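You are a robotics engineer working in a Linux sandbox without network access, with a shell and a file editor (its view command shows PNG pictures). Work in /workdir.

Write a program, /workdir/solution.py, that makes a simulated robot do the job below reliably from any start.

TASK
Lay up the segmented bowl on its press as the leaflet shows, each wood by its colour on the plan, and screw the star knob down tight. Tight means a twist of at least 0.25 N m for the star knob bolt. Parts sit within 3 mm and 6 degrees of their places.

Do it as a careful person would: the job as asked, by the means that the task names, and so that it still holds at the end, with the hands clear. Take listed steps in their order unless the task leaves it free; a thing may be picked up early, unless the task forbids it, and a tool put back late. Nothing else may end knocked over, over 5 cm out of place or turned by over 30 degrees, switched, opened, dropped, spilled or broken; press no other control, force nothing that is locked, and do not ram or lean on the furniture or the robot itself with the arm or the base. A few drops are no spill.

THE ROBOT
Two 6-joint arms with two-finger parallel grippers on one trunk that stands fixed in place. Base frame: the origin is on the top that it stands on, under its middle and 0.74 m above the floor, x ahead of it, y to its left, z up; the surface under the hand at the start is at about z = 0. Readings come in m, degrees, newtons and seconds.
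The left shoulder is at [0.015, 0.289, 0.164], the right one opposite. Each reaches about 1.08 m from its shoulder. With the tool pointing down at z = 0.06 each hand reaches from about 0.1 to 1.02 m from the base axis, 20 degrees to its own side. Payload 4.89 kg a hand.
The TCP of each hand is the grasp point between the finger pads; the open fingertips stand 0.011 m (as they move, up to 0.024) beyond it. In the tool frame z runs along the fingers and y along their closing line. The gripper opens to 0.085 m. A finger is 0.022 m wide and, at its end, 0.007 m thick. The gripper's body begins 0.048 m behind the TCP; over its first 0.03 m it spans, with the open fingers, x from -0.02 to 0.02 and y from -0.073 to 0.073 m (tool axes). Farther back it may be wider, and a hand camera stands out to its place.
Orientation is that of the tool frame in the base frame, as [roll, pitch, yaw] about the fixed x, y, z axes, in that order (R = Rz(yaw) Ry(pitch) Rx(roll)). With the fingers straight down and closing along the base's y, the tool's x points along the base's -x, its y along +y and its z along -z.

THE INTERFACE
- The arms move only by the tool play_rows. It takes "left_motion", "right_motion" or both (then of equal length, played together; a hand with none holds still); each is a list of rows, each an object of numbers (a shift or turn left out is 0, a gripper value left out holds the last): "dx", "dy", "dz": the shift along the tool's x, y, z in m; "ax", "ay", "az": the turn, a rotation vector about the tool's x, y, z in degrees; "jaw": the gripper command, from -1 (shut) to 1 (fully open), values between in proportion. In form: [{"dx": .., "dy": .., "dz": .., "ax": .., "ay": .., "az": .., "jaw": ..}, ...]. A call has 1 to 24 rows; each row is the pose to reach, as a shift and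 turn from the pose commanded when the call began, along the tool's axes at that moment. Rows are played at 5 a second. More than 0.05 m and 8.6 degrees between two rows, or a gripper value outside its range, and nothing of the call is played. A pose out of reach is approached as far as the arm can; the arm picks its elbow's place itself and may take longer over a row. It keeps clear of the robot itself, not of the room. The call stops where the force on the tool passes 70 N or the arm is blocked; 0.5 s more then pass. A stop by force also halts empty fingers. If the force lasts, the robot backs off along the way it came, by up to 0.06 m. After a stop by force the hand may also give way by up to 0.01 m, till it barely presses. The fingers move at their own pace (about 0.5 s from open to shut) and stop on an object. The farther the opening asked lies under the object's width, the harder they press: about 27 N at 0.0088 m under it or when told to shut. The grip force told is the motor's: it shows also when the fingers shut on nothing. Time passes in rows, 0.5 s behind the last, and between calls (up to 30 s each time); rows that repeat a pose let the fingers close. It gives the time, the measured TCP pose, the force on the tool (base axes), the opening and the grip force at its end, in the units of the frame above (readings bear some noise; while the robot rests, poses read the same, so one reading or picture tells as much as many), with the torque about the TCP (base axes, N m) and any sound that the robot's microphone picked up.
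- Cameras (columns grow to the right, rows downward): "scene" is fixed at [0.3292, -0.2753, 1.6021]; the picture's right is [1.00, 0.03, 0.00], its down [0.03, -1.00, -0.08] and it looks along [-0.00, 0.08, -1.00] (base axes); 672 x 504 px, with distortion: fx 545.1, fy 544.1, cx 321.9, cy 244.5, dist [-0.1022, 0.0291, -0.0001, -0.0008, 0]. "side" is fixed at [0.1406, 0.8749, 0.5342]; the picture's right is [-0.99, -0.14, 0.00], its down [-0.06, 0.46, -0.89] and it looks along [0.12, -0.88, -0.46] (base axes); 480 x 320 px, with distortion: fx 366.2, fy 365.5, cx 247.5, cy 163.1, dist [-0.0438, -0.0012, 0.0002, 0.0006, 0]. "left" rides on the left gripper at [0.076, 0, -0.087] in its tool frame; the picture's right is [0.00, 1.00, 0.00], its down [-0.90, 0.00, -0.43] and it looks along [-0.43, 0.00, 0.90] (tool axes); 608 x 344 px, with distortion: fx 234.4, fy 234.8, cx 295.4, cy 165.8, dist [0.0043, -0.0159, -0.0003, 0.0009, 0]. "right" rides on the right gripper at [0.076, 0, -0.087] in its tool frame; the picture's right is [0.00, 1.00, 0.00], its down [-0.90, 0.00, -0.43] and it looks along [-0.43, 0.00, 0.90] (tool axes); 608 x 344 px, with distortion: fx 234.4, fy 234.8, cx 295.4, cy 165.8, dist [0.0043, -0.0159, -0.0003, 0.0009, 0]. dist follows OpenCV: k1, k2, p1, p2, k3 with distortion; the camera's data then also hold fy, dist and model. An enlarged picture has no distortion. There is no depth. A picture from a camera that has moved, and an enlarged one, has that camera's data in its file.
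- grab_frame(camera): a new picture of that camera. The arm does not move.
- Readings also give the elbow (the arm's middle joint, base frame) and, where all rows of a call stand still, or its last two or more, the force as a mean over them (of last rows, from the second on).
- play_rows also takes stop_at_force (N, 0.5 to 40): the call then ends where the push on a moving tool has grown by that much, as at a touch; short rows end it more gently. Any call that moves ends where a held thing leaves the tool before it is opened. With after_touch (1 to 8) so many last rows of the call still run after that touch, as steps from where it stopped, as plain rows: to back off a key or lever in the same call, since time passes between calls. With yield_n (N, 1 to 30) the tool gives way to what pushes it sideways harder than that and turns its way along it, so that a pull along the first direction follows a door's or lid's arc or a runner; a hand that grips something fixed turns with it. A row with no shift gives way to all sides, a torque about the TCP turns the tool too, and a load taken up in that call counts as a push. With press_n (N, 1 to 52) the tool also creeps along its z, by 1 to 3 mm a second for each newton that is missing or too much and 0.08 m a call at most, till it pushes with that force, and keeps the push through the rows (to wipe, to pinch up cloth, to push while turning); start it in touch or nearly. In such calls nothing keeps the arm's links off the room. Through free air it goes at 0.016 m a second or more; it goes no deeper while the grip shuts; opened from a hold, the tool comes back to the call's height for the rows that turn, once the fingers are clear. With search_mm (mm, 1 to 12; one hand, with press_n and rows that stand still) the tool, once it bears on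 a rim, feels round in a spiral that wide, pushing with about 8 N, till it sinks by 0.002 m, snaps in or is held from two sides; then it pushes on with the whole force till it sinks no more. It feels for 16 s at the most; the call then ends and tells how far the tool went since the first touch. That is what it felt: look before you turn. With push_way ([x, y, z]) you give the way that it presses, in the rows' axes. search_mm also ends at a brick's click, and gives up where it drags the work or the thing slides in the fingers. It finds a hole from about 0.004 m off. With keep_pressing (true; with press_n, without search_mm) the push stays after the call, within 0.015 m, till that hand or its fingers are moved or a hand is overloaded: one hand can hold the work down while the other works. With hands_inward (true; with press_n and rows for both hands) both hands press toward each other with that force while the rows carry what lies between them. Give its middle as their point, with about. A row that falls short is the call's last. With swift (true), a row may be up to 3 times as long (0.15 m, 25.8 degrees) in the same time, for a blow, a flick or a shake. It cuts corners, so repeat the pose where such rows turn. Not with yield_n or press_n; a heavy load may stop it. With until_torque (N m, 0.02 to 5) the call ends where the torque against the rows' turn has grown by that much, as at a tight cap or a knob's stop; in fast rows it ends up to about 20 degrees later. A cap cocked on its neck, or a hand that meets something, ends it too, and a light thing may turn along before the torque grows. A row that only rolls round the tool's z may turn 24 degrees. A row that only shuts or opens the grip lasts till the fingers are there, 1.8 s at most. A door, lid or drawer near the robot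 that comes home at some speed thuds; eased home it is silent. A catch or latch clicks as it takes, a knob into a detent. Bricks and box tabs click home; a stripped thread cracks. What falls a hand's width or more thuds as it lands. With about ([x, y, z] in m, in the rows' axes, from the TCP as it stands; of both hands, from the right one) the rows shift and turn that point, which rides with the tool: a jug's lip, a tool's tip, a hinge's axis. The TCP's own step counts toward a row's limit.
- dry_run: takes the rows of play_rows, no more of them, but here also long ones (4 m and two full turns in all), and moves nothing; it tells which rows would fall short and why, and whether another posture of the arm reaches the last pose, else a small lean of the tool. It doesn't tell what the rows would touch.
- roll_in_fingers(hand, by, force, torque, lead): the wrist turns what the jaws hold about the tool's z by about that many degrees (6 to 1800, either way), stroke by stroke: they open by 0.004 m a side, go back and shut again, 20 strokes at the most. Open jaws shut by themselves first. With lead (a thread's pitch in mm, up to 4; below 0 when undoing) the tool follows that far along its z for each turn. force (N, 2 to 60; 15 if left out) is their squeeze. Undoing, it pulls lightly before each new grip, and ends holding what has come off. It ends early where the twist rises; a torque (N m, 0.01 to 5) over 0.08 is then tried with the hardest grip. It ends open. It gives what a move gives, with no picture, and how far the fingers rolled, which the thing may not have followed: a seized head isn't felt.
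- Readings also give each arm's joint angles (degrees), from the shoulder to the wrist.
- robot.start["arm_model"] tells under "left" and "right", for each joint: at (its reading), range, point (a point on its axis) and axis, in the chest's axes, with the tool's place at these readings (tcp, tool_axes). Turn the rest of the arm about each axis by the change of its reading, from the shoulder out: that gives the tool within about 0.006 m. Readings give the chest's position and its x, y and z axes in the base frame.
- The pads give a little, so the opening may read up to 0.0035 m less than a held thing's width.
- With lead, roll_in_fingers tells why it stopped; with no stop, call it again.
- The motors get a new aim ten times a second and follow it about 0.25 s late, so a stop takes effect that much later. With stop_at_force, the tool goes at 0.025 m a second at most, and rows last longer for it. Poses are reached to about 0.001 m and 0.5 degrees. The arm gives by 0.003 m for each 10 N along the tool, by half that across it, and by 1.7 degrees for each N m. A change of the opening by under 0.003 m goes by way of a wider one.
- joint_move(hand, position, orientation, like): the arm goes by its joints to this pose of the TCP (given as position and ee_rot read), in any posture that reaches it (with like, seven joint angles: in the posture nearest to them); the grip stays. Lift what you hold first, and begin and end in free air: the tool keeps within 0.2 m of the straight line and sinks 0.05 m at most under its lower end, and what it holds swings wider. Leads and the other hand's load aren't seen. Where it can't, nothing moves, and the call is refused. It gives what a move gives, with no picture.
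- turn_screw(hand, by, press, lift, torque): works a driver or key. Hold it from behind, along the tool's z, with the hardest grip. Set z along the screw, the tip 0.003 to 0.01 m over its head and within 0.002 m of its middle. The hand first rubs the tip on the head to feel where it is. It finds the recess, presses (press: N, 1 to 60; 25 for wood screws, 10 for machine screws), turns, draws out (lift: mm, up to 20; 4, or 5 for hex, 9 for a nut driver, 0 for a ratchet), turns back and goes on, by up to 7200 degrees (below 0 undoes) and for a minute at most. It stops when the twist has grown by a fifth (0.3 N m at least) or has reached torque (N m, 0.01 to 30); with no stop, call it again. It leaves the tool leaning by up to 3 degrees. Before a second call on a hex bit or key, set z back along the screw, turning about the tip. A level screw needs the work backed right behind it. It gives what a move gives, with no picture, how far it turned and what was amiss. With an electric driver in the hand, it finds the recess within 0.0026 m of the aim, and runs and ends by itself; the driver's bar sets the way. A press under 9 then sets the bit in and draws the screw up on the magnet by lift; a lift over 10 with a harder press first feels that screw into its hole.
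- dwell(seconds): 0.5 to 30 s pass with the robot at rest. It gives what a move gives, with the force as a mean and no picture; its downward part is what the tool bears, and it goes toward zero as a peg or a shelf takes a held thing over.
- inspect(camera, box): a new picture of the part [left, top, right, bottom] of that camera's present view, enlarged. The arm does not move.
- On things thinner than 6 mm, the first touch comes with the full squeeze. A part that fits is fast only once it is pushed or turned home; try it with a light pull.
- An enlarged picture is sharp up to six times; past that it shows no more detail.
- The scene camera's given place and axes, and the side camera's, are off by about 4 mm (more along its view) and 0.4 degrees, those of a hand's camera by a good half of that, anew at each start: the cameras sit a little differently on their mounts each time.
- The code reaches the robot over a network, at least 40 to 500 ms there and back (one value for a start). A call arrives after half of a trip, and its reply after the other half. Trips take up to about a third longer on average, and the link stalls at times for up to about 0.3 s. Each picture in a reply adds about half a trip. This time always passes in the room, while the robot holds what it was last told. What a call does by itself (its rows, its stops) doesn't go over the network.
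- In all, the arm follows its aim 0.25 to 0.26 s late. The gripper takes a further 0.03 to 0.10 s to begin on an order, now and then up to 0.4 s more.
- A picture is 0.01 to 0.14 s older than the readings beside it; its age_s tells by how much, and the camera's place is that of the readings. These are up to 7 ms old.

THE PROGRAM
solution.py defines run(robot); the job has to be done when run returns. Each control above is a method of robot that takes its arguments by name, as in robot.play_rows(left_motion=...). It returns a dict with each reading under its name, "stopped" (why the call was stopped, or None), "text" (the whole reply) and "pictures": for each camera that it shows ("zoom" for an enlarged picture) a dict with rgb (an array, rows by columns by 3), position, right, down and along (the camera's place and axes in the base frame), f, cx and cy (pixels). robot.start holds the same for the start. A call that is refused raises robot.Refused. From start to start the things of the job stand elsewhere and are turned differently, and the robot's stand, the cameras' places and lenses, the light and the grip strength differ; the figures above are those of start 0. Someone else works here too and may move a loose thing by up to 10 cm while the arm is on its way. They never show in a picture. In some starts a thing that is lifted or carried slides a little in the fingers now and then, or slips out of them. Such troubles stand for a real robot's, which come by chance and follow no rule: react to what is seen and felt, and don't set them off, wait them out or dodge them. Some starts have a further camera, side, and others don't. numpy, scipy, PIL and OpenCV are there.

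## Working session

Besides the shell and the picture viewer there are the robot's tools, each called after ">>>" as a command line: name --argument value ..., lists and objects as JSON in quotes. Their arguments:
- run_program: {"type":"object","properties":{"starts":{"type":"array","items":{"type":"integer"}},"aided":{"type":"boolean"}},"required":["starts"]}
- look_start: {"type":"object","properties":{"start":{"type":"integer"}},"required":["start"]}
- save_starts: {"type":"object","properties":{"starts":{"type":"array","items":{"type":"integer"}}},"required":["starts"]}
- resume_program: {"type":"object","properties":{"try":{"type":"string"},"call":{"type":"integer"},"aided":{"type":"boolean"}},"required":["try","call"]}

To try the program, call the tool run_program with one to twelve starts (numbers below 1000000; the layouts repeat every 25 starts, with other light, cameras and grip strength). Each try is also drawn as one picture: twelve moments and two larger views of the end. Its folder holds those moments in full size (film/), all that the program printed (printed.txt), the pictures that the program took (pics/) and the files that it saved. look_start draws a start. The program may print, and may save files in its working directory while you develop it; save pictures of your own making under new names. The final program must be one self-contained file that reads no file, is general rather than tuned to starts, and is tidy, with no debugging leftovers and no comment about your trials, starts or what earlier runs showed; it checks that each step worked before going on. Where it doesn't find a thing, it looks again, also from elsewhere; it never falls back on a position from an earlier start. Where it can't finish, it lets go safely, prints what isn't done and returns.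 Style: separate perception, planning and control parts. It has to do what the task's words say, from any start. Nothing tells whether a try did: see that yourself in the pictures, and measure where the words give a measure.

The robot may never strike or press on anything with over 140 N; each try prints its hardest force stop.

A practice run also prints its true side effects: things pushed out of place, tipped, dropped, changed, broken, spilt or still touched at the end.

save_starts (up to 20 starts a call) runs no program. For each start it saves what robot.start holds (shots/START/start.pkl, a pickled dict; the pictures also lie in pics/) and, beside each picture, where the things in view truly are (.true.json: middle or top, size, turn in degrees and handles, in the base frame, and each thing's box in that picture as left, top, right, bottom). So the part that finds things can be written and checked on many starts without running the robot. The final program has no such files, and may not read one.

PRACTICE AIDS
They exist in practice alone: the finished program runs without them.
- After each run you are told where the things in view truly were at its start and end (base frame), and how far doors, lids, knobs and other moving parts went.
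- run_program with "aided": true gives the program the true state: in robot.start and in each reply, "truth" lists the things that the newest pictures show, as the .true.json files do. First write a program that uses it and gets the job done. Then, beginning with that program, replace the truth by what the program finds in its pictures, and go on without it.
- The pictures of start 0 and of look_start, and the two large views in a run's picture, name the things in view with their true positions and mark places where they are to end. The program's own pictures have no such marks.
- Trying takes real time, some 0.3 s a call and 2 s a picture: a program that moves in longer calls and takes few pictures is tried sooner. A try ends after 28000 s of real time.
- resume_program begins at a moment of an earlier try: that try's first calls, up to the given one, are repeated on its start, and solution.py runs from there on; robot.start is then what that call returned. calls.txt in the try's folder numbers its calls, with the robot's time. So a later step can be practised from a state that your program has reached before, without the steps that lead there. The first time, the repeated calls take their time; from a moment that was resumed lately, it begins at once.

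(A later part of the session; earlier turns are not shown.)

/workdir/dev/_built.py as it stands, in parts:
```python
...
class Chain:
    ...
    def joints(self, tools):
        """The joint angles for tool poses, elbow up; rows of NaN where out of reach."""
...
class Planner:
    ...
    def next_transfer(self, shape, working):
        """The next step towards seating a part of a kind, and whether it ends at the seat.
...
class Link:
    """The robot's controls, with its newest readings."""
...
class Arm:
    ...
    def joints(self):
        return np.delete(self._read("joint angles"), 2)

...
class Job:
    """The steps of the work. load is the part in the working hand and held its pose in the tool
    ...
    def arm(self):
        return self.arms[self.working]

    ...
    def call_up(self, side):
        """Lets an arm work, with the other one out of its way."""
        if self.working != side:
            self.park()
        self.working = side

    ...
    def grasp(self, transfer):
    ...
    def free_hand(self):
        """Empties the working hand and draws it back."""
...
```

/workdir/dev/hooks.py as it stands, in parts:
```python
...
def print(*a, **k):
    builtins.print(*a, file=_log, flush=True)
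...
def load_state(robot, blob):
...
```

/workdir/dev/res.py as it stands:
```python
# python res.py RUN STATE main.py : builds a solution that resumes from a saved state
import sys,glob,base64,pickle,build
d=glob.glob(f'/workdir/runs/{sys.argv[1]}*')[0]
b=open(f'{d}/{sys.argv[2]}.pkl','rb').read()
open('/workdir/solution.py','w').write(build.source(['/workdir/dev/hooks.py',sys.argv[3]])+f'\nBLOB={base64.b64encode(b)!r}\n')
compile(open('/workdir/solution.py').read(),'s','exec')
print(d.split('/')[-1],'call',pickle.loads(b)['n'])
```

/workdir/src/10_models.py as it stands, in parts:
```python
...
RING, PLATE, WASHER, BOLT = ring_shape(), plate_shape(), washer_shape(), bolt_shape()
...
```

```bash
cd /workdir; cat src/24_world.py src/23_search.py src/40_control.py
```

```text
COUNTS = {SHORT_CREAM: 4, SHORT_BROWN: 4, LONG_RED: 4, LONG_CREAM: 4, RING: 1, PLATE: 1, WASHER: 1, BOLT: 1}
SEARCH_ORDER = ((PLATE,), (RING,), (HOLDER,), (SHORT_BROWN,), (LONG_RED,), (SHORT_CREAM, LONG_CREAM),
                (BOLT,), (WASHER,))
UNSEEN = Shape("what may stand on the table", "mixed", [
    box((290, 850), (-700, 700), (0, 115)), box((-100, 850), (-700, 700), (0, 40)),
    box((0, 6), (-300, 300), (0, 306), shift(590, 150) @ turn("y", 29))])
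WITHIN_REACH = np.array([(-40.0, -720.0), (770.0, 560.0)])


class World:
    """What is known to stand where."""

    def __init__(self, shoulders):
        self.robot = [Thing(MAST, np.eye(4))] + [Thing(ARM_BASE, shift(x, y)) for x, y, _ in shoulders]
        self.fixtures = [Thing(UNSEEN, np.eye(4))]
        self.loose, self.seated = [], []
        self.room = Thing(ROOM, shift(350))
        self.plan = None

    @property
    def bench(self):
        """The two far corners of the table's top."""
        return BENCH + self.room.pose[:2, 3]

    def things(self, without=None):
        everything = [self.room, *self.robot, *self.fixtures, *self.loose, *self.seated]
        return [thing for thing in everything if thing is not without]

    def near(self, thing, distance=60.0):
        return [other for other in self.things(thing) if other.distance(thing.centre) < distance + thing.shape.reach]

    def count(self, shape):
        return sum(thing.shape is shape for thing in self.seated)

    def on_press(self, shape):
        return next(thing for thing in self.seated if thing.shape is shape)

    def unseated(self):
        """The kinds of parts that have yet to go onto the press, in the leaflet's order."""
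        return [shape for shape, count in COUNTS.items() if self.count(shape) < count]

    def lacking(self, shape):
        """How many things of a kind are not known."""
        return COUNTS.get(shape, 1) - sum(thing.shape is shape for thing in self.loose + self.seated)

    def missing(self):
        return [shape for shape in COUNTS if self.lacking(shape) > 0]

    def over_press(self, place):
        return length(place[:2] - self.plan.pose[:2, 3]) < PRESS_RADIUS

    def over_bowl(self, thing):
        """Whether a thing is where a knock or a fall of it may shift the seated parts."""
        return length(thing.corners[:, :2] - self.plan.pose[:2, 3]).min() < RING_RADIUS + 15

    def astray(self):
        """The parts that have come to lie on the press out of their places, the highest first."""
        things = [thing for thing in self.loose if thing.shape in COUNTS and self.over_press(thing.centre)]
        return sorted(things, key=lambda thing: -thing.corners[:, 2].max())

    def covered(self, thing):
        """Whether a seated part is held down by another."""
        skin = carry(thing.pose, thing.shape.skin)
        return any(other.pose[2, 3] > thing.pose[2, 3] + 3 and other.distance(skin).min() < 8 for other in self.seated)

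    def stack_top(self):
        """The height of the press with what is seated on it."""
        return max(thing.corners[:, 2].max() for thing in self.fixtures[:1] + self.seated)

    def level_at(self, place):
        """The height of the table, the press or its load at a place."""
        column = spaced((*place[:2], 0), (*place[:2], 130), 66)
        solid = np.min([thing.distance(column) for thing in self.fixtures[:1] + self.seated], 0) < 0.5
        return column[np.flatnonzero(solid).max(initial=0), 2]

    def levels_near(self, place):
        """The heights at which a part near a place may rest."""
        return sorted({self.level_at(place + offset) for offset in 14 * heading(np.arange(0, 360, 90))})

    def resting_place(self, place):
        """Where the middle of a part would be that had come down at a place."""
        return np.array([*place[:2], max(self.levels_near(place)) + 14])

    def backdrop(self, picture, without=None):
        """For each pixel of a picture, the colour that what is known would give it."""
        places = picture.on_level(picture.pixels, 0.0)
        ahead = (places - picture.eye) @ picture.pose[:3, 2] > 0
        table = ahead & np.all((places[..., :2] > self.bench[0] + 12) & (places[..., :2] < self.bench[1] - 12), -1)
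        labels = np.where(table, colour_index("table"), colour_index("mixed"))
        press, *leaflet = self.fixtures
        labels[silhouette(picture, press)] = colour_index("tan")
        for colour, covered in self.plan.coloured(picture):
            labels[covered & ahead] = colour_index(colour)
        for thing in [Thing(DISC, press.pose), *self.seated, *sorted(self.loose, key=lambda other: other.centre[2])]:
            if thing is not without:
                labels[silhouette(picture, thing)] = colour_index(thing.shape.colour)
        for thing in leaflet + self.robot:
            labels[grown(silhouette(picture, thing), 4)] = colour_index("mixed")
        return labels

    def table_tint(self, views):
        """How the camera that took some views sees the bare table."""
        return np.median(np.vstack([
            picture.tints[(self.backdrop(picture) == colour_index("table")) & ~robot_silhouette(picture, balls)]
            for picture, balls in views]), 0)

    def odd_places(self, view):
        """Places at which a view shows the colour of a missing part; what it sees at a flat angle does not count."""
        picture, backdrop = view[0], self.backdrop(view[0])
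        pixels = [pixel for shape in self.missing() for pixel in likely_places(view, shape, backdrop, 4)]
        rough = [self.resting_place(picture.on_level(pixel, 25.0)) for pixel in pixels]
        places = [self.resting_place(picture.on_level(pixel, place[2])) for pixel, place in zip(pixels, rough)]
        return [place for place in places if unit(picture.eye - place)[2] > 0.55
                and all(thing.distance(place) > 6 for thing in self.fixtures[1:] + self.robot)]

    def find_fixtures(self, view, balls):
        """Finds the press with its plan, and the leaflet."""
        finder = Finder(view, balls, self.robot, 18, WITHIN_REACH)
        press, leaflet = finder.find([PRESS], least_score=0.6), finder.find([LEAFLET], least_score=0.12)
        if not press:
            raise Trouble("the press is not in sight")
        self.plan = fit_plan(Plan.read(view, press[0]), [(view, balls)], press, np.zeros(6), (6, 3, 2))[0]
        self.fixtures = [Thing(PRESS, self.plan.pose), *leaflet]
        self.room = Thing(ROOM, shift(*self.plan.pose[:2, 3]))

    def find_loose(self, view, balls, doubt):
        """Replaces what is known of the things at ease by what a top view of the whole table shows."""
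        finder = Finder(view, balls, self.robot, doubt, self.bench)
        self.loose = [thing for thing in self.loose if not thing.at_ease]
        for thing in self.fixtures + self.seated + self.loose:
            finder.account_for(thing)
        for shapes in SEARCH_ORDER:
            wanted = [shape for shape in shapes if self.lacking(shape) > 0]
            for thing in finder.find(wanted, sum(map(self.lacking, wanted))) if wanted else ():
                if self.lacking(thing.shape) > 0:
                    self.loose.append(by_its_holes(view, thing) if thing.shape is RING else
                                      self.propped(thing) if thing.shape is BOLT else thing)

    def propped(self, bolt):
        """A lying bolt, with its tip raised onto what is under it."""
        underside = spaced((4.6, 0, -SHAFT_LENGTH), (4.6, 0, -30), 30)
        for angle in np.arange(0, 15, 0.5):
            pose = bolt.pose @ shift(21, 0, 11) @ turn("y", angle) @ shift(-21, 0, -11)
            if self.fixtures[0].distance(carry(pose, underside)).min() > -0.5:
                return Thing(BOLT, pose)
        return bolt

    def forget_near(self, place):
        """Forgets the loose parts at a place, so that they are looked for afresh."""
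        self.loose = [thing for thing in self.loose
                      if thing.shape not in COUNTS or length(thing.centre[:2] - place[:2]) > 25]

    def seats(self, shape):
        """The poses in which a kind of part may go onto the press now."""
        if shape in TURNED_PARTS:
            below, height = {PLATE: (RING, RING_HEIGHT - SPIGOT_HEIGHT), WASHER: (PLATE, RECESS_FLOOR),
                             BOLT: (WASHER, WASHER_HEIGHT)}[shape]
            x, y, z = (self.plan.seats(RING)[0] if below is RING else self.on_press(below).pose)[:3, 3]
            return [flat(x, y, z + height, yaw) for yaw in range(0, 360, 30)]
        return [seat for seat in self.plan.seats(shape)
                if all(length(seat[:3, 3] - thing.pose[:3, 3]) > 10 for thing in self.seated)]

    def note_seated(self, thing):
        self.loose.remove(thing)
        self.seated.append(thing)

    def note_loose(self, thing):
        self.seated.remove(thing)
        self.loose.append(thing)

    def note_found(self, thing):
        self.loose.append(thing)
        if thing.shape is self.unseated()[0] and any(map(thing.sits_at, self.seats(thing.shape))):
            self.note_seated(thing)


# how often each colour is seen as each colour; then come the plan's white fields and, as a row, anything else
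SEEN_AS = np.array([[0.88, 0.04, 0.02, 0.02, 0.01, 0.01, 0.01, 0.01],
                    [0.04, 0.50, 0.20, 0.05, 0.01, 0.07, 0.01, 0.12],
                    [0.01, 0.04, 0.54, 0.28, 0.01, 0.02, 0.01, 0.09],
                    [0.01, 0.02, 0.07, 0.64, 0.16, 0.07, 0.02, 0.01],
                    [0.01, 0.01, 0.02, 0.08, 0.69, 0.13, 0.05, 0.01],
                    [0.01, 0.08, 0.06, 0.05, 0.04, 0.70, 0.05, 0.01],
                    [0.01, 0.01, 0.01, 0.01, 0.04, 0.03, 0.88, 0.01],
                    [0.01, 0.07, 0.13, 0.04, 0.01, 0.02, 0.01, 0.71],
                    [0.10, 0.36, 0.25, 0.10, 0.03, 0.10, 0.05, 0.01]])
CLEAR_SUPPORT = 0.92
CHANCE = np.random.default_rng(0)


def colour_index(colour):
    return [*COLOURS, "white", "mixed"].index(colour)


def evidence(view, shape, backdrop):
    """For each pixel, from -1 to 1, how much better the shape explains its colour than the backdrop does."""
    picture, balls = view
    odds = np.clip(np.log(SEEN_AS[colour_index(shape.colour)] / SEEN_AS) / 2, -1, 1).astype(np.float32)
    labels, fields, blue = colour_labels(picture), backdrop == colour_index("white"), picture.tints[..., 1]
    light = fields & np.isin(labels, [colour_index("grey"), colour_index("cream")])
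    if light.any():
        labels[light & (np.abs(blue - np.median(blue[light])) < 0.06)] = colour_index("white")
    return odds[backdrop, labels] * (picture.rgb.any(-1) & ~robot_silhouette(picture, balls))


def likely_places(view, shape, backdrop, most):
    """The pixels round which a picture shows most of a shape's colour that nothing known explains."""
    picture = view[0]
    size = 0.35 * min(shape.reach, 40.0) * picture.pixels_per_mm(picture.eye * (1, 1, 0))
    promise, pixels = cv2.GaussianBlur(np.maximum(evidence(view, shape, backdrop), -0.3), (0, 0), size), []
    promise[backdrop == colour_index("mixed")] = 0
    for _ in range(most):
        _, peak, _, pixel = cv2.minMaxLoc(promise)
        if peak > 0.18:
            pixels.append(pixel)
            cv2.circle(promise, pixel, round(4 * size), 0.0, -1)
    return pixels


def covering_poses(thing, pictures, evidences, spread, axes, most):
    """Different poses, within spread of a thing's along and about axes, in which it covers most evidence."""
    held, spread = inverse(axes) @ thing.pose, np.array(spread, float)
    points, normals = carry(held, thing.shape.surface[0]), thing.shape.surface[1] @ held[:3, :3].T

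    def scores(twists):
        turns = (axes[:3, :3] @ Rotation.from_rotvec(twists[:, 3:], degrees=True).as_matrix()).swapaxes(1, 2)
        places, outward = points @ turns + carry(axes, twists[:, :3])[:, None], normals @ turns
        total = 0.1 * np.minimum(places[..., 2].min(1) + 1.5, 0)
        for picture, values in zip(pictures, evidences):
            rays = picture.eye - places
            areas = np.maximum(np.sum(outward * rays, -1), 0) / length(rays) ** 3
            covered = cv2.remap(values, picture.project(places).astype(np.float32), None, cv2.INTER_LINEAR)
            total += 4 * length(picture.eye - thing.centre) ** 2 * np.mean(areas * covered, 1) / len(pictures)
        return total

    twists = CHANCE.uniform(-spread, spread, (300 * most, 6))
    for step, kept in zip(np.geomspace(0.3, 0.012, 20), np.geomspace(20 * most, 4 * most, 20).astype(int)):
        twists = twists[np.argsort(-scores(twists))[:kept]]
        trials = twists[:, None] + CHANCE.normal(0, step, (kept, 10, 6)) * np.minimum(spread, 80)
        trials = np.concatenate([twists[:, None], np.clip(trials, -1.5 * spread, 1.5 * spread)], 1)
        twists = trials[np.arange(kept), scores(trials.reshape(-1, 6)).reshape(kept, -1).argmax(1)]
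    poses = []
    for twist in twists[np.argsort(-scores(twists))]:
        pose = Thing(thing.shape, axes @ from_twist(twist) @ held).tidied().pose
        if len(poses) < most and all(np.any(np.greater(apart(pose, other), (3, 8))) for other in poses):
            poses.append(pose)
    return poses


def sunk(thing, others):
    """Whether a pose would put a thing into the table or into another thing."""
    points = carry(thing.pose, np.vstack([thing.shape.surface[0], thing.shape.corners]))
    return min([points[:, 2].min()] + [other.distance(points).min() for other in others]) < -5


def supported(thing, others):
    """Whether a thing touches the table or another thing."""
    points = carry(thing.pose, thing.shape.skin)
    return min([points[:, 2].min()] + [other.distance(points).min() for other in others]) < 4


def colour_score(thing, views, world):
    """The mean evidence of the pixels that a thing would cover."""
    return np.mean(np.concatenate([evidence(view, thing.shape, world.backdrop(view[0]))[silhouette(view[0], thing)]
                                   for view in views] + [[0.0]]))


def search(thing, views, world, wide, narrow, axes, most=4):
    """Finds a thing by its colour within a wide spread, then by its edges within a narrow one.

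    Returns the best fit and its support.
    """
    others = world.near(thing, 90)
    evidences = [evidence(view, thing.shape, world.backdrop(view[0], thing)) for view in views]
    poses = covering_poses(thing, [picture for picture, _ in views], evidences, wide, axes, most)
    fits = [refine(Thing(thing.shape, pose), views, narrow, (4.0, 2.5, 1.5, 0.8, 0.5), others,
                   axes @ shift(*carry(inverse(axes), carry(pose, carry(inverse(thing.pose), axes[:3, 3])))))
            for pose in poses]
    return max((fit for fit in fits if not sunk(fit[0], others)), key=lambda fit: fit[1], default=(thing, 0.0))


def follow(thing, views, world, narrow, reaches, wide, axes):
    """A thing's pose near the believed one, or None. Where its edges do not fit clearly, the search is wider."""
    fit = refine(thing, views, narrow, reaches, world.near(thing), axes)
    if fit[1] < CLEAR_SUPPORT:
        searched = search(thing, views, world, wide, narrow, axes)
        fit = searched if searched[1] > fit[1] + 0.05 else fit
    return fit[0].pose if fit[1] > thing.shape.least_support else None


def at_rest(thing, view, world, doubt):
    """The pose of a thing that rests within doubt mm of where it is believed to be."""
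    narrow = np.array([doubt, doubt, 1.5, 0.7, 0.7, doubt * bool(thing.shape.period)])
    reaches = [reach for reach in (6.0, 3.0) if reach <= doubt] + [1.5, 0.8, 0.5]
    return follow(thing, [view], world, narrow, reaches, narrow * (1.5, 1.5, 0.5, 0.5, 0.5, 1.5), frame(thing.centre))


def in_hand(thing, views, world, tool):
    """The pose of a thing that the pads hold: it may have slid between them, or turned about their line."""
    believed = thing.pose
    for swing in (0, -8, 8, -16, 16):
        thing.pose = tool @ turn("y", swing) @ inverse(tool) @ believed
        pose = follow(thing, views, world, (3, 0.8, 3, 1.5, 5, 1.5), (4, 2, 1, 0.6), (14, 1, 14, 4, 30, 2), tool)
        if pose is not None:
            break
    thing.pose = believed
    return pose


def hunting_leeway(shape):
    """How far from a suspect place a part is searched for."""
    return 15 + 0.6 * shape.reach


def guesses(shape, place, world):
    """Poses near a place from which to search for a fallen part, each with its spread: any pose, or one of rest."""
    leeway, tilt = hunting_leeway(shape), 50 if shape in (RING, PLATE) else 180
    tumbled = (frame(place - shape.heart), (leeway, leeway, 35, tilt, tilt, tilt))
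    yield tumbled
    if shape is BOLT and length(place[:2] - world.plan.pose[:2, 3]) < leeway:
        for height in (20, 80):
            yield shift(*world.plan.pose[:2, 3], world.stack_top() + height), (20, 20, 25, 10, 10, 0)
    for level, rest in itertools.product(world.levels_near(place), shape.rests):
        yield frame((*(place - carry(rest, shape.heart))[:2], level)) @ rest, (leeway, leeway, 2, 0, 0, 180)
    yield from [tumbled] * 3


def anywhere(shape, place, views, world):
    """A part that lies near a place in any pose, fitted to views from several sides; None if none fits."""
    thing, support, colour = None, shape.least_support, -1.0
    for tried, (pose, spread) in enumerate(guesses(shape, place, world)):
        fit, borne_out = search(Thing(shape, pose), views, world, spread, (4, 4, 4, 8, 8, 8),
                                frame(carry(pose, shape.heart)), 12 if spread[3] else 5)
        if shape is RING:
            fit = by_its_holes(views[0][0], fit.tidied())
            fit, borne_out = refine(fit, views, (2,) * 6, (1.5, 0.8), world.near(fit))
        coloured = colour_score(fit, views, world)
        if coloured > 0.25 and borne_out > support and supported(fit, world.near(fit)):
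            thing, support = fit.tidied(), borne_out
        colour = max(colour, coloured)
        if support > shape.least_support + 0.22 or (tried > 2 and colour < 0.1):
            break
    return thing


# ======================================================================================
# Control
# ======================================================================================

ROW_STEP, ROW_SWING, ROWS_PER_CALL = 44.0, 7.8, 21


class Link:
    """The robot's controls, with its newest readings."""

    def __init__(self, robot):
        self.robot, self.reading = robot, dict(robot.start)

    def call(self, control, **arguments):
        try:
            reply = getattr(self.robot, control)(**arguments)
        except self.robot.Refused as refusal:
            raise Trouble(f"{control} was refused: {refusal}") from None
        self.reading.update(reply)
        return reply

    def lens(self, camera):
        """A camera's whole view, as it was at the start."""
        return Picture.from_reply(self.robot.start["pictures"][camera])

    def enlarge(self, camera, corners):
        reply = self.call("inspect", camera=camera, box=[int(round(value)) for value in corners])
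        return Picture.from_reply(reply["pictures"]["zoom"])

    def tiles(self, camera, count):
        """A camera's whole view, in count by count enlarged pieces."""
        size = self.lens(camera).size
        return [self.enlarge(camera, np.r_[np.maximum(size * corner / count - 6, 0),
                                           np.minimum(size * np.add(corner, 1) / count + 6, size)])
                for corner in itertools.product(range(count), repeat=2)]


class Arm:
    """One arm with its gripper and camera. Every motion starts from the measured pose."""

    def __init__(self, link, side):
        self.link, self.side = link, side
        foot = np.add(link.reading["chest position"], link.reading["arm_model"][side]["point"][0])
        self.chain = Chain(1000 * foot)
        self.lens = link.lens(side)
        self.camera_error, self.table_tint = np.eye(4), None

    def _read(self, name):
        return np.array(self.link.reading[f"{self.side}_{name}"], float)

    @property
    def pose(self):
        rotation = Rotation.from_euler("xyz", self._read("ee_rot"), degrees=True).as_matrix()
        return frame(1000 * self._read("position"), rotation)

    @property
    def joints(self):
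        return np.delete(self._read("joint angles"), 2)

    @property
    def opening(self):
        return 1000 * float(self._read("finger_gap"))

    @property
    def holds_something(self):
        return self.opening > 4 and self._read("gripper_force") > 5

    @property
    def torque(self):
        return self._read("torque")

    @property
    def balls(self):
        return arm_balls(self.chain, self.joints, self.opening)

    def _rows(self, poses, opening=None):
        back, rows = inverse(self.pose), []
        for pose in poses:
            twist = to_twist(back @ pose) * (0.001, 0.001, 0.001, 1, 1, 1)
            rows.append(dict(zip(("dx", "dy", "dz", "ax", "ay", "az"), map(float, twist))))
            if opening is not None:
                rows[-1]["jaw"] = float(np.clip(2 * opening / FULL_OPENING - 1, -1, 1))
        return {f"{self.side}_motion": rows}

    def play(self, poses, opening=None, **options):
        """Passes through poses, a row each; returns why the robot stopped early, or None."""
        for first in range(0, len(poses), ROWS_PER_CALL):
            part = poses[first:first + ROWS_PER_CALL]
            stopped = self.link.call("play_rows", **self._rows(part, opening), **options)["stopped"]
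            if stopped:
                return stopped
            distance, angle = apart(self.pose, part[-1])
            if first + ROWS_PER_CALL < len(poses) and (distance > 6 or angle > 3):
                return "the arm fell short"
        return None

    def move(self, target, step=ROW_STEP, opening=None, **options):
        """Goes straight to a pose; returns why the robot stopped early, or None."""
        return self.play(straight(self.pose, target, step, ROW_SWING), opening, **options)

    def settle(self, target, tolerance=0.5, tries=4):
        """Works off what is left of a move; the joints creep in small steps."""
        for _ in range(tries):
            distance, angle = apart(self.pose, target)
            if distance < tolerance and angle < tolerance:
                return
            self.move(target)

    def travel(self, space, goal, opening=None):
        """Goes through free air to a set of joint angles."""
        for _ in range(3):
            way = space.route(self.joints, goal)
            if way is None:
                raise Trouble(f"the {self.side} arm finds no free way")
            poses = []
            for leg in zip(way, way[1:]):
                poses += thinned(self.chain.tools(space.sweep(np.array(leg), 4.0)))
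            stopped = self.play(poses, opening)
            if stopped and "fell short" not in stopped:
                raise Trouble(f"the {self.side} arm stopped on its way: {stopped}")
            if np.abs(self.joints - goal).max() < 4:
                return
        raise Trouble(f"the {self.side} arm did not arrive")

    def set_opening(self, opening):
        self.play([self.pose] * 3, opening)

    def close_gently(self, width):
        """Shuts the fingers step by step on something fixed, so that they do not strike it."""
        rows = [{"jaw": 2 * opening / FULL_OPENING - 1} for opening in width + np.array([6, 2, -2, -6, -10, -10.0])]
        self.link.call("play_rows", **{f"{self.side}_motion": rows})

    def roll(self, degrees, step, **options):
        """Turns the hand about the tool's z; returns why the robot stopped early, or None."""
        count = math.ceil(abs(degrees) / step)
        rows = [{"az": float(degrees * (row + 1) / count)} for row in range(count)]
        return self.link.call("play_rows", **{f"{self.side}_motion": rows}, **options)["stopped"]

    def push_down(self, newtons, **options):
        way = [float(value) for value in -self.pose[2, :3]]
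        return self.play([self.pose] * 5, press_n=newtons, push_way=way, **options)

    def look(self, points, border):
        """A view from the hand's camera, enlarged to the points: the picture, and the hand in it."""
        lens = self.lens.placed(self.pose @ CAMERA_MOUNT @ self.camera_error)
        picture = self.link.enlarge(self.side, lens.frame_round(points, border))
        tool = frame(self.pose[:3, 3], (picture.pose @ inverse(CAMERA_MOUNT))[:3, :3])
        hand = hand_balls(self.opening)
        return (picture.placed(tool @ CAMERA_MOUNT @ self.camera_error, self.table_tint),
                np.c_[carry(tool, hand[:, :3]), hand[:, 3]])


def thinned(poses):
    """As few of closely spaced poses as make rows; the last comes twice, so that no corner is cut."""
    kept = [poses[0]]
    for pose, following in zip(poses[1:], poses[2:]):
        distance, angle = apart(kept[-1], following)
        if distance > ROW_STEP - 6 or angle > ROW_SWING - 0.8:
            kept.append(pose)
    moves = apart(poses[0], poses[-1]) > (0.1, 0.1) or len(kept) > 1
    return kept[1:] + [poses[-1]] * (2 if moves else 0)
```

```bash
cd /workdir; sed -n '538,547p;764,773p' runs/030_start165/calls.txt | cut -c1-420; cd dev; python - <<'E'
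import cv2,numpy as np
r='/workdir/runs/030_start165/'
a=[cv2.imread(r+f'fit{n:03d}.jpg') for n in (99,100,114,115)]
a=[cv2.resize(i,(500,int(i.shape[0]*500/i.shape[1]))) for i in a]
h=max(i.shape[0] for i in a)
a=[np.pad(i,((0,h-i.shape[0]),(0,0),(0,0))) for i in a]
s=[cv2.imread(r+f'survey{n:04d}.jpg')[950:1450,50:550] for n in (278,559,760,786)]
cv2.imwrite('a.png',np.vstack([np.hstack(a),np.hstack(s)]))
E
```

```text
538 851.9 s play_rows
539 856.0 s play_rows
540 856.1 s inspect
541 858.2 s play_rows
542 859.1 s play_rows
543 859.9 s play_rows
544 860.0 s inspect
545 861.8 s play_rows
546 864.2 s play_rows
547 869.7 s play_rows
764 1799.0 s play_rows
765 1799.1 s inspect
766 1801.3 s play_rows
767 1802.1 s play_rows
768 1802.2 s inspect
769 1804.2 s play_rows
770 1805.6 s play_rows
771 1807.5 s play_rows
772 1809.9 s play_rows
773 1815.3 s play_rows
```

View /workdir/dev/a.png

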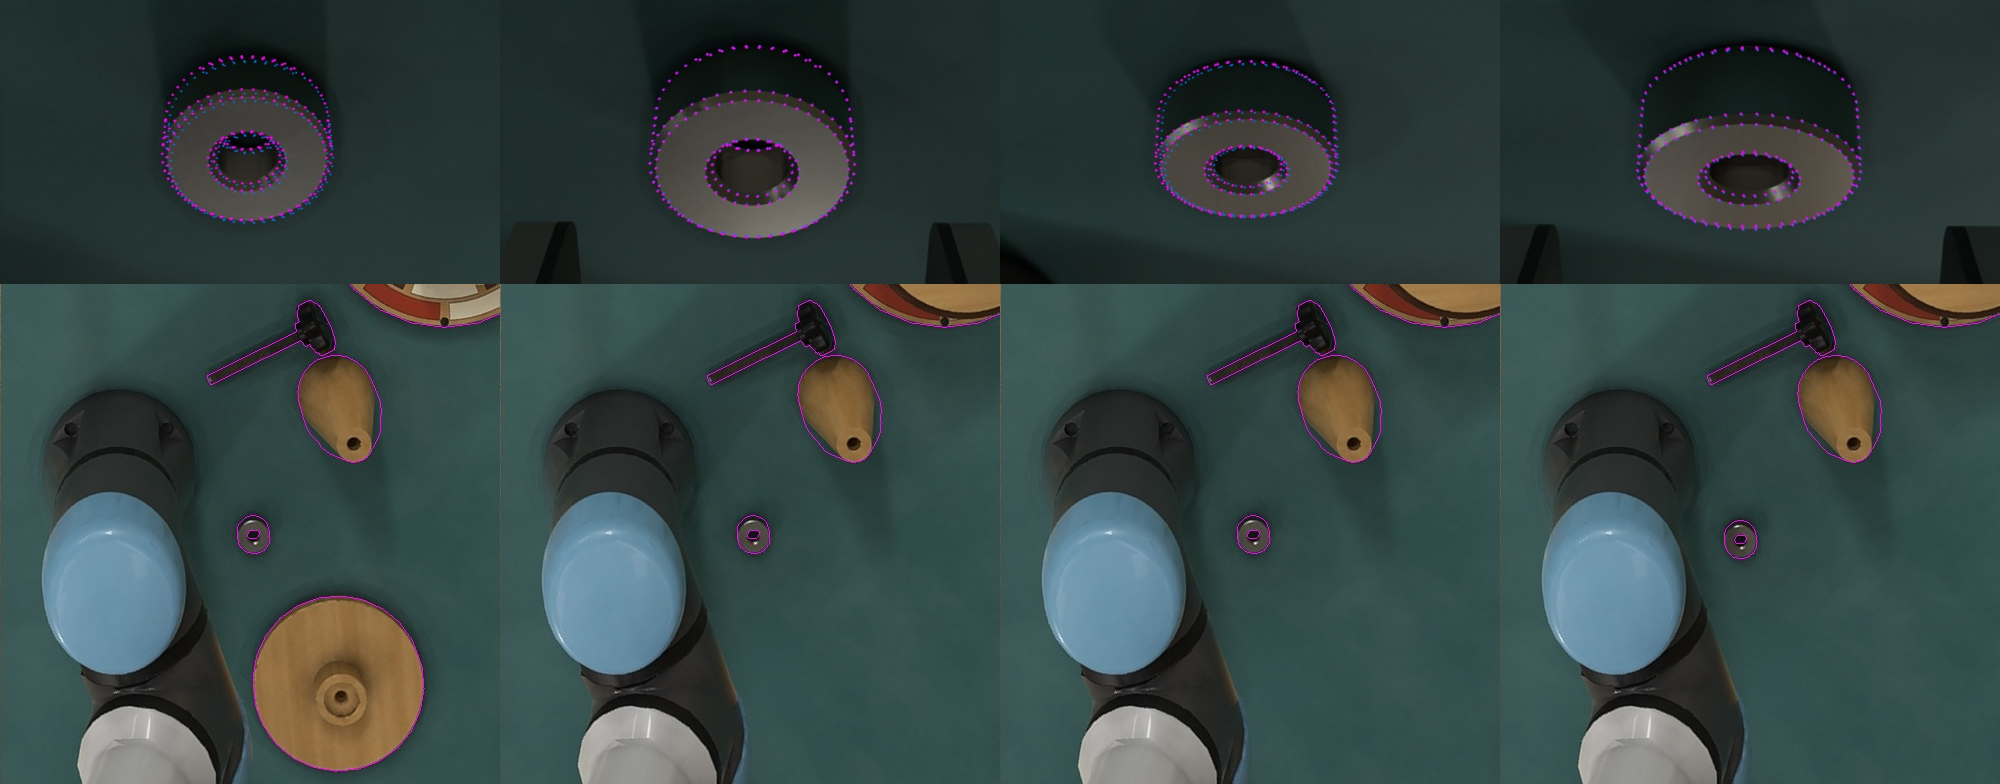

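```bash
cd /workdir/dev; grep -h -A6 "== washer" ../runs/030_start140/log.txt | cut -c1-200; cat > t9.py <<'E'
def run(robot):
    try:
        job = load_state(robot, BLOB)
        _c = Link.call
        def c(self, control, **a):
            if control == 'play_rows' and a.get('stop_at_force'):
                d = self.robot.dry_run(**{k: v for k, v in a.items() if 'motion' in k})
                print('DRY', d['text'][:600])
            r = _c(self, control, **a)
            if control == 'play_rows': print('  ->', r['text'][:200].replace('\n', ' | '), r['left_position'], r['left_ee_rot'], r['left_finger_gap'], r['left_joint angles'], r['left_wrist_force'])
            return r
        Link.call = c
        _f = Job.feel_to
        def f(self, tool, force=8.0):
            print('feel to', tool[:3, 3], self.arm.chain.joints(tool)); _f(self, tool, force)
        Job.feel_to = f
        for k in range(2):
            transfer, final = job.planner.next_transfer(WASHER, job.working)
            print('==', transfer.side, final, transfer.cost, (transfer.thing.pose @ transfer.grip.tool))
            job.call_up(transfer.side)
            job.planner.failed.append((transfer.side, transfer.thing.pose @ transfer.grip.tool))
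            try: job.grasp(transfer); print('OK'); break
            except Trouble as t: print('trouble', t)
            job.free_hand()
    except Exception: print(traceback.format_exc())
E
python res.py 030_start165 state0532 t9.py; grep -n "def round_grips" -A14 ../src/10_models.py; grep -n "def washer_shape" -A22 ../src/10_models.py; grep -n "def fingertip" -A8 ../src/10_models.py
```

```text
== washer left False [ 190.74 -486.71    0.  ] 6.0 8.7 30 32
   fit107 call612 washer sup 0.98  moved [ 2.98  2.07  0.86  0.03 -0.15  0.  ] at [ 193.92 -484.97    0.86]
   fit108 call615 washer sup 0.97  moved [ 0.19 -0.03  0.1   0.   -0.05  0.  ] at [ 194.11 -485.02    0.97]
   fit109 call622 washer sup 0.99  moved [ 0.37  0.03 -0.48  0.19  0.14  0.18] at [ 239.49 -479.93   44.32]
   [623 t=1139.6] play_rows [2] {'stop_at_force': 4} -> stopped in row 2 (left hand): FORCE
-- transfer_next after call 625 t=1142.4 real=1247 cpu=147
== washer left True [ 240.1  -480.46    1.22] 6.0 8.5 15 32
   fit110 call627 washer sup 0.95  moved [-1.12  0.03  0.04  0.37 -0.03  0.  ] at [ 238.99 -480.43    1.26]
   fit111 call629 washer sup 0.94  moved [-0.2  -0.23  0.39  0.03 -0.07  0.  ] at [ 238.79 -480.67    1.65]
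   fit112 call635 washer sup 0.97  moved [ 0.09  0.7  -0.57 -0.38 -0.22  0.07] at [ 379.69 -150.81  158.95]
   fit113 call637 washer sup 0.96  moved [-0.04  0.11  0.1   0.08  0.07  0.  ] at [ 380.29 -150.24  121.24]
lowered [ 0.18 -0.34  0.77  0.16  0.07 -0.03]
   fit114 call641 washer sup 0.94  moved [-0.01 -0.14 -0.15  0.1  -0.01  0.  ] at [ 380.33 -150.72  114.94]
030_start165 call 532
188:def round_grips(width, tip_height, radius=0.0, angles=(0,), cost=0.0):
189-    """Grips from above on a round part, through its middle or on its band at a radius."""
190-    return [grip for yaw in range(0, 360 if radius else 180, 15)
191-            for grip in grips_round(turn("z", yaw) @ shift(0, radius, tip_height), width, (0,), cost,
192-                                    lambda angle: True, angles)]
193-
194-
195-def ring_shape():
196-    holes = RING_HOLES * heading(np.arange(0, 360, 90)) + RING_HEIGHT * UP
197-    solids = [Solid(0, RING_HEIGHT - 1, RING_RADIUS, RING_BORE), Solid(0, RING_HEIGHT, RING_RADIUS - 1, RING_BORE + 1)]
198-    edges = [circle((0, 0, RING_HEIGHT), RING_BORE + 1, 60), circle((0, 0, RING_HEIGHT - 1), RING_RADIUS, 90)]
199-    edges += [circle(hole, 3.55, 20) for hole in holes]
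200-    grips = round_grips(RING_RADIUS - RING_BORE, 2.5, (RING_RADIUS + RING_BORE) / 2)
201-    return Shape("rim ring", "brown", solids, np.vstack(edges), grips=grips, period=90, reversible=True,
202-                 least_support=0.58)
215:def washer_shape():
216-    solids = [Solid(1, WASHER_HEIGHT - 1, 16, 6.3), Solid(0, WASHER_HEIGHT, 15, 7.3)]
217-    edges = [circle((0, 0, z), radius, count)
218-             for face, bevel in ((0, 1), (WASHER_HEIGHT, WASHER_HEIGHT - 1))
219-             for z, radius, count in ((face, 15, 48), (bevel, 16, 48), (face, 7.3, 24), (bevel, 6.3, 24))]
220-    above_boss = BOSS_TOP - RECESS_FLOOR + 1
221-    grips = round_grips(32, above_boss) + round_grips(32, above_boss + 2.8, angles=(-15, 15), cost=2.5)
222-    for yaw in range(0, 180, 30):
223-        grips += grips_round(flat(0, 0, WASHER_HEIGHT / 2, yaw), 32, (2, -2), 2.0, angles=(-45, -30, -15, 15, 30, 45))
224-    return Shape("washer", "grey", solids, np.vstack(edges), [(0, 0, 1, WASHER_HEIGHT - 1, 16)], grips, period=0,
225-                 reversible=True)
226-
227-
228-def bolt_shape():
229-    solids = [Solid(-SHAFT_LENGTH, 0, 4.6), Solid(0, COLLAR_HEIGHT, 11.5), Solid(COLLAR_HEIGHT, KNOB_TOP, 21.5),
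230-              Solid(COLLAR_HEIGHT + 3, KNOB_TOP - 3, KNOB_RADIUS - 1)]
231-    edges = [circle((0, 0, -SHAFT_LENGTH), 4, 16), circle((0, 0, 0), 11.5, 24)]
232-    edges += [circle((0, 0, z), 21.5, 36) for z in (COLLAR_HEIGHT, KNOB_TOP)]
233-    rods = [(0, 0, -SHAFT_LENGTH + 2, -2, 4.6), (0, 0, 1, COLLAR_HEIGHT - 1, 11.5)]
234-    grips = grips_round(shift(z=(COLLAR_HEIGHT + KNOB_TOP) / 2), 2 * KNOB_RADIUS, (12, 7))
235-    grips = [grip for grip in grips if not pinches(grip, solids[0])]
236-    for grip in grips:
237-        shaft = -grip.tool[2, :3]
33:def fingertip(opening):
34-    """How far the fingertips stand beyond the TCP."""
35-    return np.interp(opening, [0, 28, 45, 60, 85], [24.0, 23.7, 21.9, 19.0, 10.6])
36-
37-
38-def hand_balls(opening):
39-    """The gripper with its camera as rows of (x, y, z, radius) in the tool frame; fingers first."""
40-    tip, half = fingertip(opening), opening / 2
41-    finger = [(x, half + 3.5, tip - 3.5, 3.5) for x in (-7.5, 0, 7.5)]
```

>>> resume_program --try "030_start165" --call 532

```text
start 165: the program ran to its end; ended at 883 s after 29 calls; force stops 0; side effects: sb washer is still touched; picture: runs/031_start165/film.png
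truly, at the start (base frame, m): short cream segment middle [0.209, -0.074, 0.016], turned 114.0 degrees; short brown segment middle [0.268, 0.203, 0.016], turned -84.0 degrees; short cream segment middle [0.162, 0.3, 0.016], turned 44.0 degrees; short brown segment middle [0.327, 0.158, 0.016], turned -77.0 degrees; short cream segment middle [0.067, 0.093, 0.016], turned -160.0 degrees; short brown segment middle [0.379, 0.045, 0.016], turned -112.0 degrees; short cream segment middle [0.28, 0.06, 0.016], turned -69.0 degrees; short brown segment middle [0.312, 0.37, 0.016], turned -70.0 degrees; long red segment middle [0.525, -0.059, 0.016], turned -62.0 degrees; long cream segment middle [0.512, 0.16, 0.011], turned -75.0 degrees; long red segment middle [0.43, 0.275, 0.016], turned 78.0 degrees; long cream segment middle [0.37, 0.245, 0.011], turned -102.0 degrees; long red segment middle [0.579, 0.09, 0.016], turned 103.0 degrees; long cream segment middle [0.441, 0.136, 0.011], turned -91.0 degrees; long red segment middle [0.471, 0.041, 0.016], turned -76.0 degrees; long cream segment middle [0.448, 0.385, 0.011], turned -105.0 degrees
truly, at the end (base frame, m): short cream segment middle [0.322, -0.15, 0.047], turned 89.0 degrees; short brown segment middle [0.421, -0.109, 0.047], turned -44.0 degrees; short cream segment middle [0.38, -0.092, 0.047], turned 1.0 degrees; short brown segment middle [0.339, -0.109, 0.047], turned 44.0 degrees; short cream segment middle [0.38, -0.208, 0.047], turned -179.0 degrees; short brown segment middle [0.421, -0.191, 0.047], turned -135.0 degrees; short cream segment middle [0.438, -0.15, 0.047], turned -90.0 degrees; short brown segment middle [0.339, -0.191, 0.047], turned 134.0 degrees; long red segment middle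 [0.407, -0.085, 0.069], turned -23.0 degrees; long cream segment middle [0.353, -0.085, 0.065], turned 22.0 degrees; long red segment middle [0.353, -0.215, 0.069], turned 158.0 degrees; long cream segment middle [0.406, -0.215, 0.065], turned -157.0 degrees; long red segment middle [0.315, -0.123, 0.069], turned 68.0 degrees; long cream segment middle [0.445, -0.123, 0.065], turned -68.0 degrees; long red segment middle [0.444, -0.177, 0.069], turned -113.0 degrees; long cream segment middle [0.315, -0.176, 0.065], turned 112.0 degrees
```

```bash
cd /workdir; cut -c1-520 runs/031_start165/log.txt | tail -62
```

```text
   [533 t=820.3] dwell [] {'seconds': 0.5} -> 
== left True 11.596202420795528 [[   0.75    0.63   -0.2   197.15]
 [   0.61   -0.78   -0.16 -482.77]
 [  -0.26   -0.     -0.97   30.28]
 [   0.      0.      0.      1.  ]]
  -> time_s: 830.0 | left_position: [-0.4526, 0.7505, 0.4028] | left_ee_rot: [179.7, 0.4, -20.0] | left_wrist_force: [0.5, -0.2, -0.2] | left_torque: [-0.01, -0.01, -0.02] | left_finger_gap: 0.0397 | left_gripper_forc [-0.4526, 0.7505, 0.4028] [179.7, 0.4, -20.0] 0.0397 [-159.8, 14.7, 0.0, 65.1, 80.2, 90.3, 0.2] [0.5, -0.2, -0.2]
  -> time_s: 834.9 | left_position: [-0.4524, 0.7507, 0.4027] | left_ee_rot: [179.8, 0.4, -20.0] | left_wrist_force: [0.8, -0.3, -0.6] | left_torque: [-0.02, 0.06, 0.02] | left_finger_gap: 0.0397 | left_gripper_force: [-0.4524, 0.7507, 0.4027] [179.8, 0.4, -20.0] 0.0397 [-159.8, 14.7, 0.0, 65.1, 80.2, 90.2, 0.2] [0.8, -0.3, -0.6]
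  -> time_s: 836.7 | left_position: [-0.453, 0.7503, 0.4027] | left_ee_rot: [179.7, 0.4, -20.0] | left_wrist_force: [-0.9, 0.1, -0.5] | left_torque: [-0.01, -0.02, 0.0] | left_finger_gap: 0.0397 | left_gripper_force:  [-0.453, 0.7503, 0.4027] [179.7, 0.4, -20.0] 0.0397 [-159.8, 14.7, 0.0, 65.1, 80.2, 90.3, 0.2] [-0.9, 0.1, -0.5]
  -> time_s: 842.9 | left_position: [0.1611, 1.0355, 0.3909] | left_ee_rot: [-176.9, 2.6, -105.6] | left_wrist_force: [-0.5, 0.0, 0.6] | left_torque: [0.01, -0.05, 0.01] | left_finger_gap: 0.0441 | left_gripper_force: [0.1611, 1.0355, 0.3909] [-176.9, 2.6, -105.6] 0.0441 [-94.6, 15.2, 0.0, 66.6, 83.2, 86.2, -20.2] [-0.5, 0.0, 0.6]
  -> time_s: 847.9 | left_position: [0.7304, 0.5801, 0.3764] | left_ee_rot: [-175.7, 7.4, 163.9] | left_wrist_force: [-0.5, -0.2, 0.4] | left_torque: [-0.02, 0.04, 0.03] | left_finger_gap: 0.0441 | left_gripper_force: [0.7304, 0.5801, 0.3764] [-175.7, 7.4, 163.9] 0.0441 [-27.6, 23.7, 0.0, 57.8, 83.8, 81.8, -43.8] [-0.5, -0.2, 0.4]
  -> time_s: 853.5 | left_position: [0.5581, -0.1308, 0.3578] | left_ee_rot: [-177.6, 13.0, 81.1] | left_wrist_force: [-0.2, 0.1, 0.3] | left_torque: [0.0, 0.01, -0.04] | left_finger_gap: 0.0441 | left_gripper_force:  [0.5581, -0.1308, 0.3578] [-177.6, 13.0, 81.1] 0.0441 [33.2, 30.9, 0.0, 50.5, 84.6, 77.2, -65.5] [-0.2, 0.1, 0.3]
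  -> time_s: 858.3 | left_position: [0.2107, -0.4735, 0.0957] | left_ee_rot: [180.0, 14.9, 39.3] | left_wrist_force: [-0.5, -0.6, -0.2] | left_torque: [-0.02, -0.03, 0.04] | left_finger_gap: 0.0441 | left_gripper_forc [0.2107, -0.4735, 0.0957] [180.0, 14.9, 39.3] 0.0441 [68.1, 62.4, 0.0, 33.3, 100.2, 75.8, -72.1] [-0.5, -0.6, -0.2]
  -> time_s: 859.8 | left_position: [0.2115, -0.4714, 0.0983] | left_ee_rot: [180.0, 14.9, 38.8] | left_wrist_force: [-0.4, 0.4, -0.2] | left_torque: [0.0, -0.03, -0.02] | left_finger_gap: 0.0441 | left_gripper_force: [0.2115, -0.4714, 0.0983] [180.0, 14.9, 38.8] 0.0441 [68.0, 62.0, 0.0, 33.7, 100.1, 75.7, -72.7] [-0.4, 0.4, -0.2]
   fit1 call542 washer sup 0.97  moved [ 1.27  1.7   1.4   0.18 -0.2  -0.  ] at [ 193.91 -485.      1.4 ]
feel to [ 204.79 -476.17   62.66] [[ 68.56  63.93  35.16 103.64  75.98 -71.88]]
DRY every row is in reach
  -> time_s: 862.3 | left_position: [0.2053, -0.4756, 0.063] | left_ee_rot: [180.0, 14.9, 38.8] | left_wrist_force: [-0.5, 0.5, 0.0] | left_torque: [0.01, -0.04, -0.03] | left_finger_gap: 0.0441 | left_gripper_force:  [0.2053, -0.4756, 0.063] [180.0, 14.9, 38.8] 0.0441 [68.5, 63.8, 0.0, 35.3, 103.7, 75.8, -72.2] [-0.5, 0.5, 0.0]
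  -> time_s: 863.2 | left_position: [0.2046, -0.4763, 0.063] | left_ee_rot: [-180.0, 14.9, 39.3] | left_wrist_force: [-0.2, 0.2, 0.1] | left_torque: [0.01, 0.06, 0.04] | left_finger_gap: 0.0441 | left_gripper_force: 0 [0.2046, -0.4763, 0.063] [-180.0, 14.9, 39.3] 0.0441 [68.5, 63.9, 0.0, 35.3, 103.9, 75.8, -71.6] [-0.2, 0.2, 0.1]
   fit2 call545 washer sup 0.96  moved [-0.3   0.35  0.1  -0.01 -0.01  0.  ] at [ 193.64 -484.63    1.5 ]
feel to [ 198.21 -480.92   31.81] [[ 69.08  65.97  35.71 106.37  76.02 -71.35]]
DRY left hand would fall short: row 1 (row 1: the arm would meet the robot's body; short by 0.007 m and 0.0 degrees; no clear posture reaches the last pose from here; it does with the tool turned by [-9.0, 12.0, 0.0] degrees about the base axes)
  -> time_s: 865.1 | left_position: [0.1995, -0.4807, 0.0387] | left_ee_rot: [-179.9, 14.4, 39.3] | left_wrist_force: [-0.5, 0.7, 0.6] | left_torque: [0.0, -0.01, 0.0] | left_finger_gap: 0.0441 | left_gripper_force: 0 [0.1995, -0.4807, 0.0387] [-179.9, 14.4, 39.3] 0.0441 [69.1, 65.8, 0.0, 35.0, 105.4, 76.3, -71.1] [-0.5, 0.7, 0.6]
trouble the left hand did not get to its place: it fell short
-- free_hand after call 546 t=865.1 real=450 cpu=7
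DRY every row is in reach
  -> time_s: 867.7 | left_position: [0.2081, -0.4734, 0.0815] | left_ee_rot: [-180.0, 14.5, 39.3] | left_wrist_force: [0.0, 0.6, 0.6] | left_torque: [0.01, 0.05, -0.02] | left_finger_gap: 0.0441 | left_gripper_force:  [0.2081, -0.4734, 0.0815] [-180.0, 14.5, 39.3] 0.0441 [68.4, 62.9, 0.0, 34.3, 101.7, 76.2, -71.8] [0.0, 0.6, 0.6]
== left True 11.614727999834995 [[   0.88    0.41   -0.23  199.03]
 [   0.39   -0.91   -0.1  -482.26]
 [  -0.25   -0.     -0.97   31.81]
 [   0.      0.      0.      1.  ]]
  -> time_s: 874.1 | left_position: [0.2155, -0.4749, 0.0994] | left_ee_rot: [179.9, 14.4, 23.8] | left_wrist_force: [-0.2, -0.8, 0.4] | left_torque: [-0.01, -0.01, 0.01] | left_finger_gap: 0.0441 | left_gripper_force [0.2155, -0.4749, 0.0994] [179.9, 14.4, 23.8] 0.0441 [67.8, 67.7, 0.0, 21.2, 89.4, 75.6, -88.3] [-0.2, -0.8, 0.4]
   fit3 call549 washer sup 0.96  moved [ 0.47 -0.47  0.09 -0.06 -0.23  0.  ] at [ 194.06 -485.14    1.59]
feel to [ 206.65 -479.4    62.89] [[ 68.39  68.67  24.66  94.07  75.45 -87.53]]
DRY every row is in reach
  -> time_s: 876.6 | left_position: [0.2067, -0.4802, 0.0625] | left_ee_rot: [179.7, 14.8, 23.8] | left_wrist_force: [0.1, -0.3, -0.1] | left_torque: [-0.05, -0.03, -0.01] | left_finger_gap: 0.0441 | left_gripper_forc [0.2067, -0.4802, 0.0625] [179.7, 14.8, 23.8] 0.0441 [68.3, 68.8, 0.0, 24.5, 94.2, 75.2, -87.8] [0.1, -0.3, -0.1]
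  -> time_s: 877.4 | left_position: [0.2066, -0.479, 0.0636] | left_ee_rot: [179.9, 14.4, 23.8] | left_wrist_force: [0.1, -0.3, -0.9] | left_torque: [0.0, 0.01, -0.01] | left_finger_gap: 0.0441 | left_gripper_force: 0 [0.2066, -0.479, 0.0636] [179.9, 14.4, 23.8] 0.0441 [68.4, 68.7, 0.0, 24.5, 93.8, 75.6, -87.7] [0.1, -0.3, -0.9]
  -> time_s: 878.4 | left_position: [0.2066, -0.4793, 0.0622] | left_ee_rot: [-179.7, 14.9, 24.2] | left_wrist_force: [-0.5, -0.1, -0.1] | left_torque: [0.04, 0.03, 0.02] | left_finger_gap: 0.0441 | left_gripper_force [0.2066, -0.4793, 0.0622] [-179.7, 14.9, 24.2] 0.0441 [68.3, 68.9, 0.0, 24.2, 93.5, 75.1, -87.4] [-0.5, -0.1, -0.1]
   fit4 call553 washer sup 0.97  moved [ 0.06 -0.12 -0.27 -0.16  0.04  0.  ] at [ 194.11 -485.26    1.31]
feel to [ 199.41 -482.77   31.63] [[ 68.88  69.89  26.87  97.75  75.35 -87.03]]
DRY every row is in reach
  -> time_s: 880.7 | left_position: [0.2003, -0.4814, 0.0312] | left_ee_rot: [179.4, 14.5, 24.0] | left_wrist_force: [0.9, 0.2, 0.3] | left_torque: [-0.01, 0.0, 0.04] | left_finger_gap: 0.0441 | left_gripper_force: 0. [0.2003, -0.4814, 0.0312] [179.4, 14.5, 24.0] 0.0441 [68.9, 69.2, 0.0, 28.4, 99.0, 75.6, -86.9] [0.9, 0.2, 0.3]
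  -> time_s: 881.5 | left_position: [0.1995, -0.4829, 0.0313] | left_ee_rot: [179.9, 14.7, 24.1] | left_wrist_force: [-0.1, -0.6, 0.2] | left_torque: [0.01, -0.02, 0.01] | left_finger_gap: 0.0441 | left_gripper_force: [0.1995, -0.4829, 0.0313] [179.9, 14.7, 24.1] 0.0441 [68.9, 69.9, 0.0, 26.8, 97.6, 75.3, -86.9] [-0.1, -0.6, 0.2]
  -> time_s: 882.9 | left_position: [0.1999, -0.4833, 0.0315] | left_ee_rot: [179.8, 14.7, 24.1] | left_wrist_force: [1.8, -0.1, -0.2] | left_mean force: [0.18, 0.17, 0.2] | left_torque: [-0.01, -0.01, 0.03] | left_fi [0.1999, -0.4833, 0.0315] [179.8, 14.7, 24.1] 0.0314 [68.9, 70.1, 0.0, 26.5, 97.5, 75.3, -86.9] [1.8, -0.1, -0.2]
OK
```

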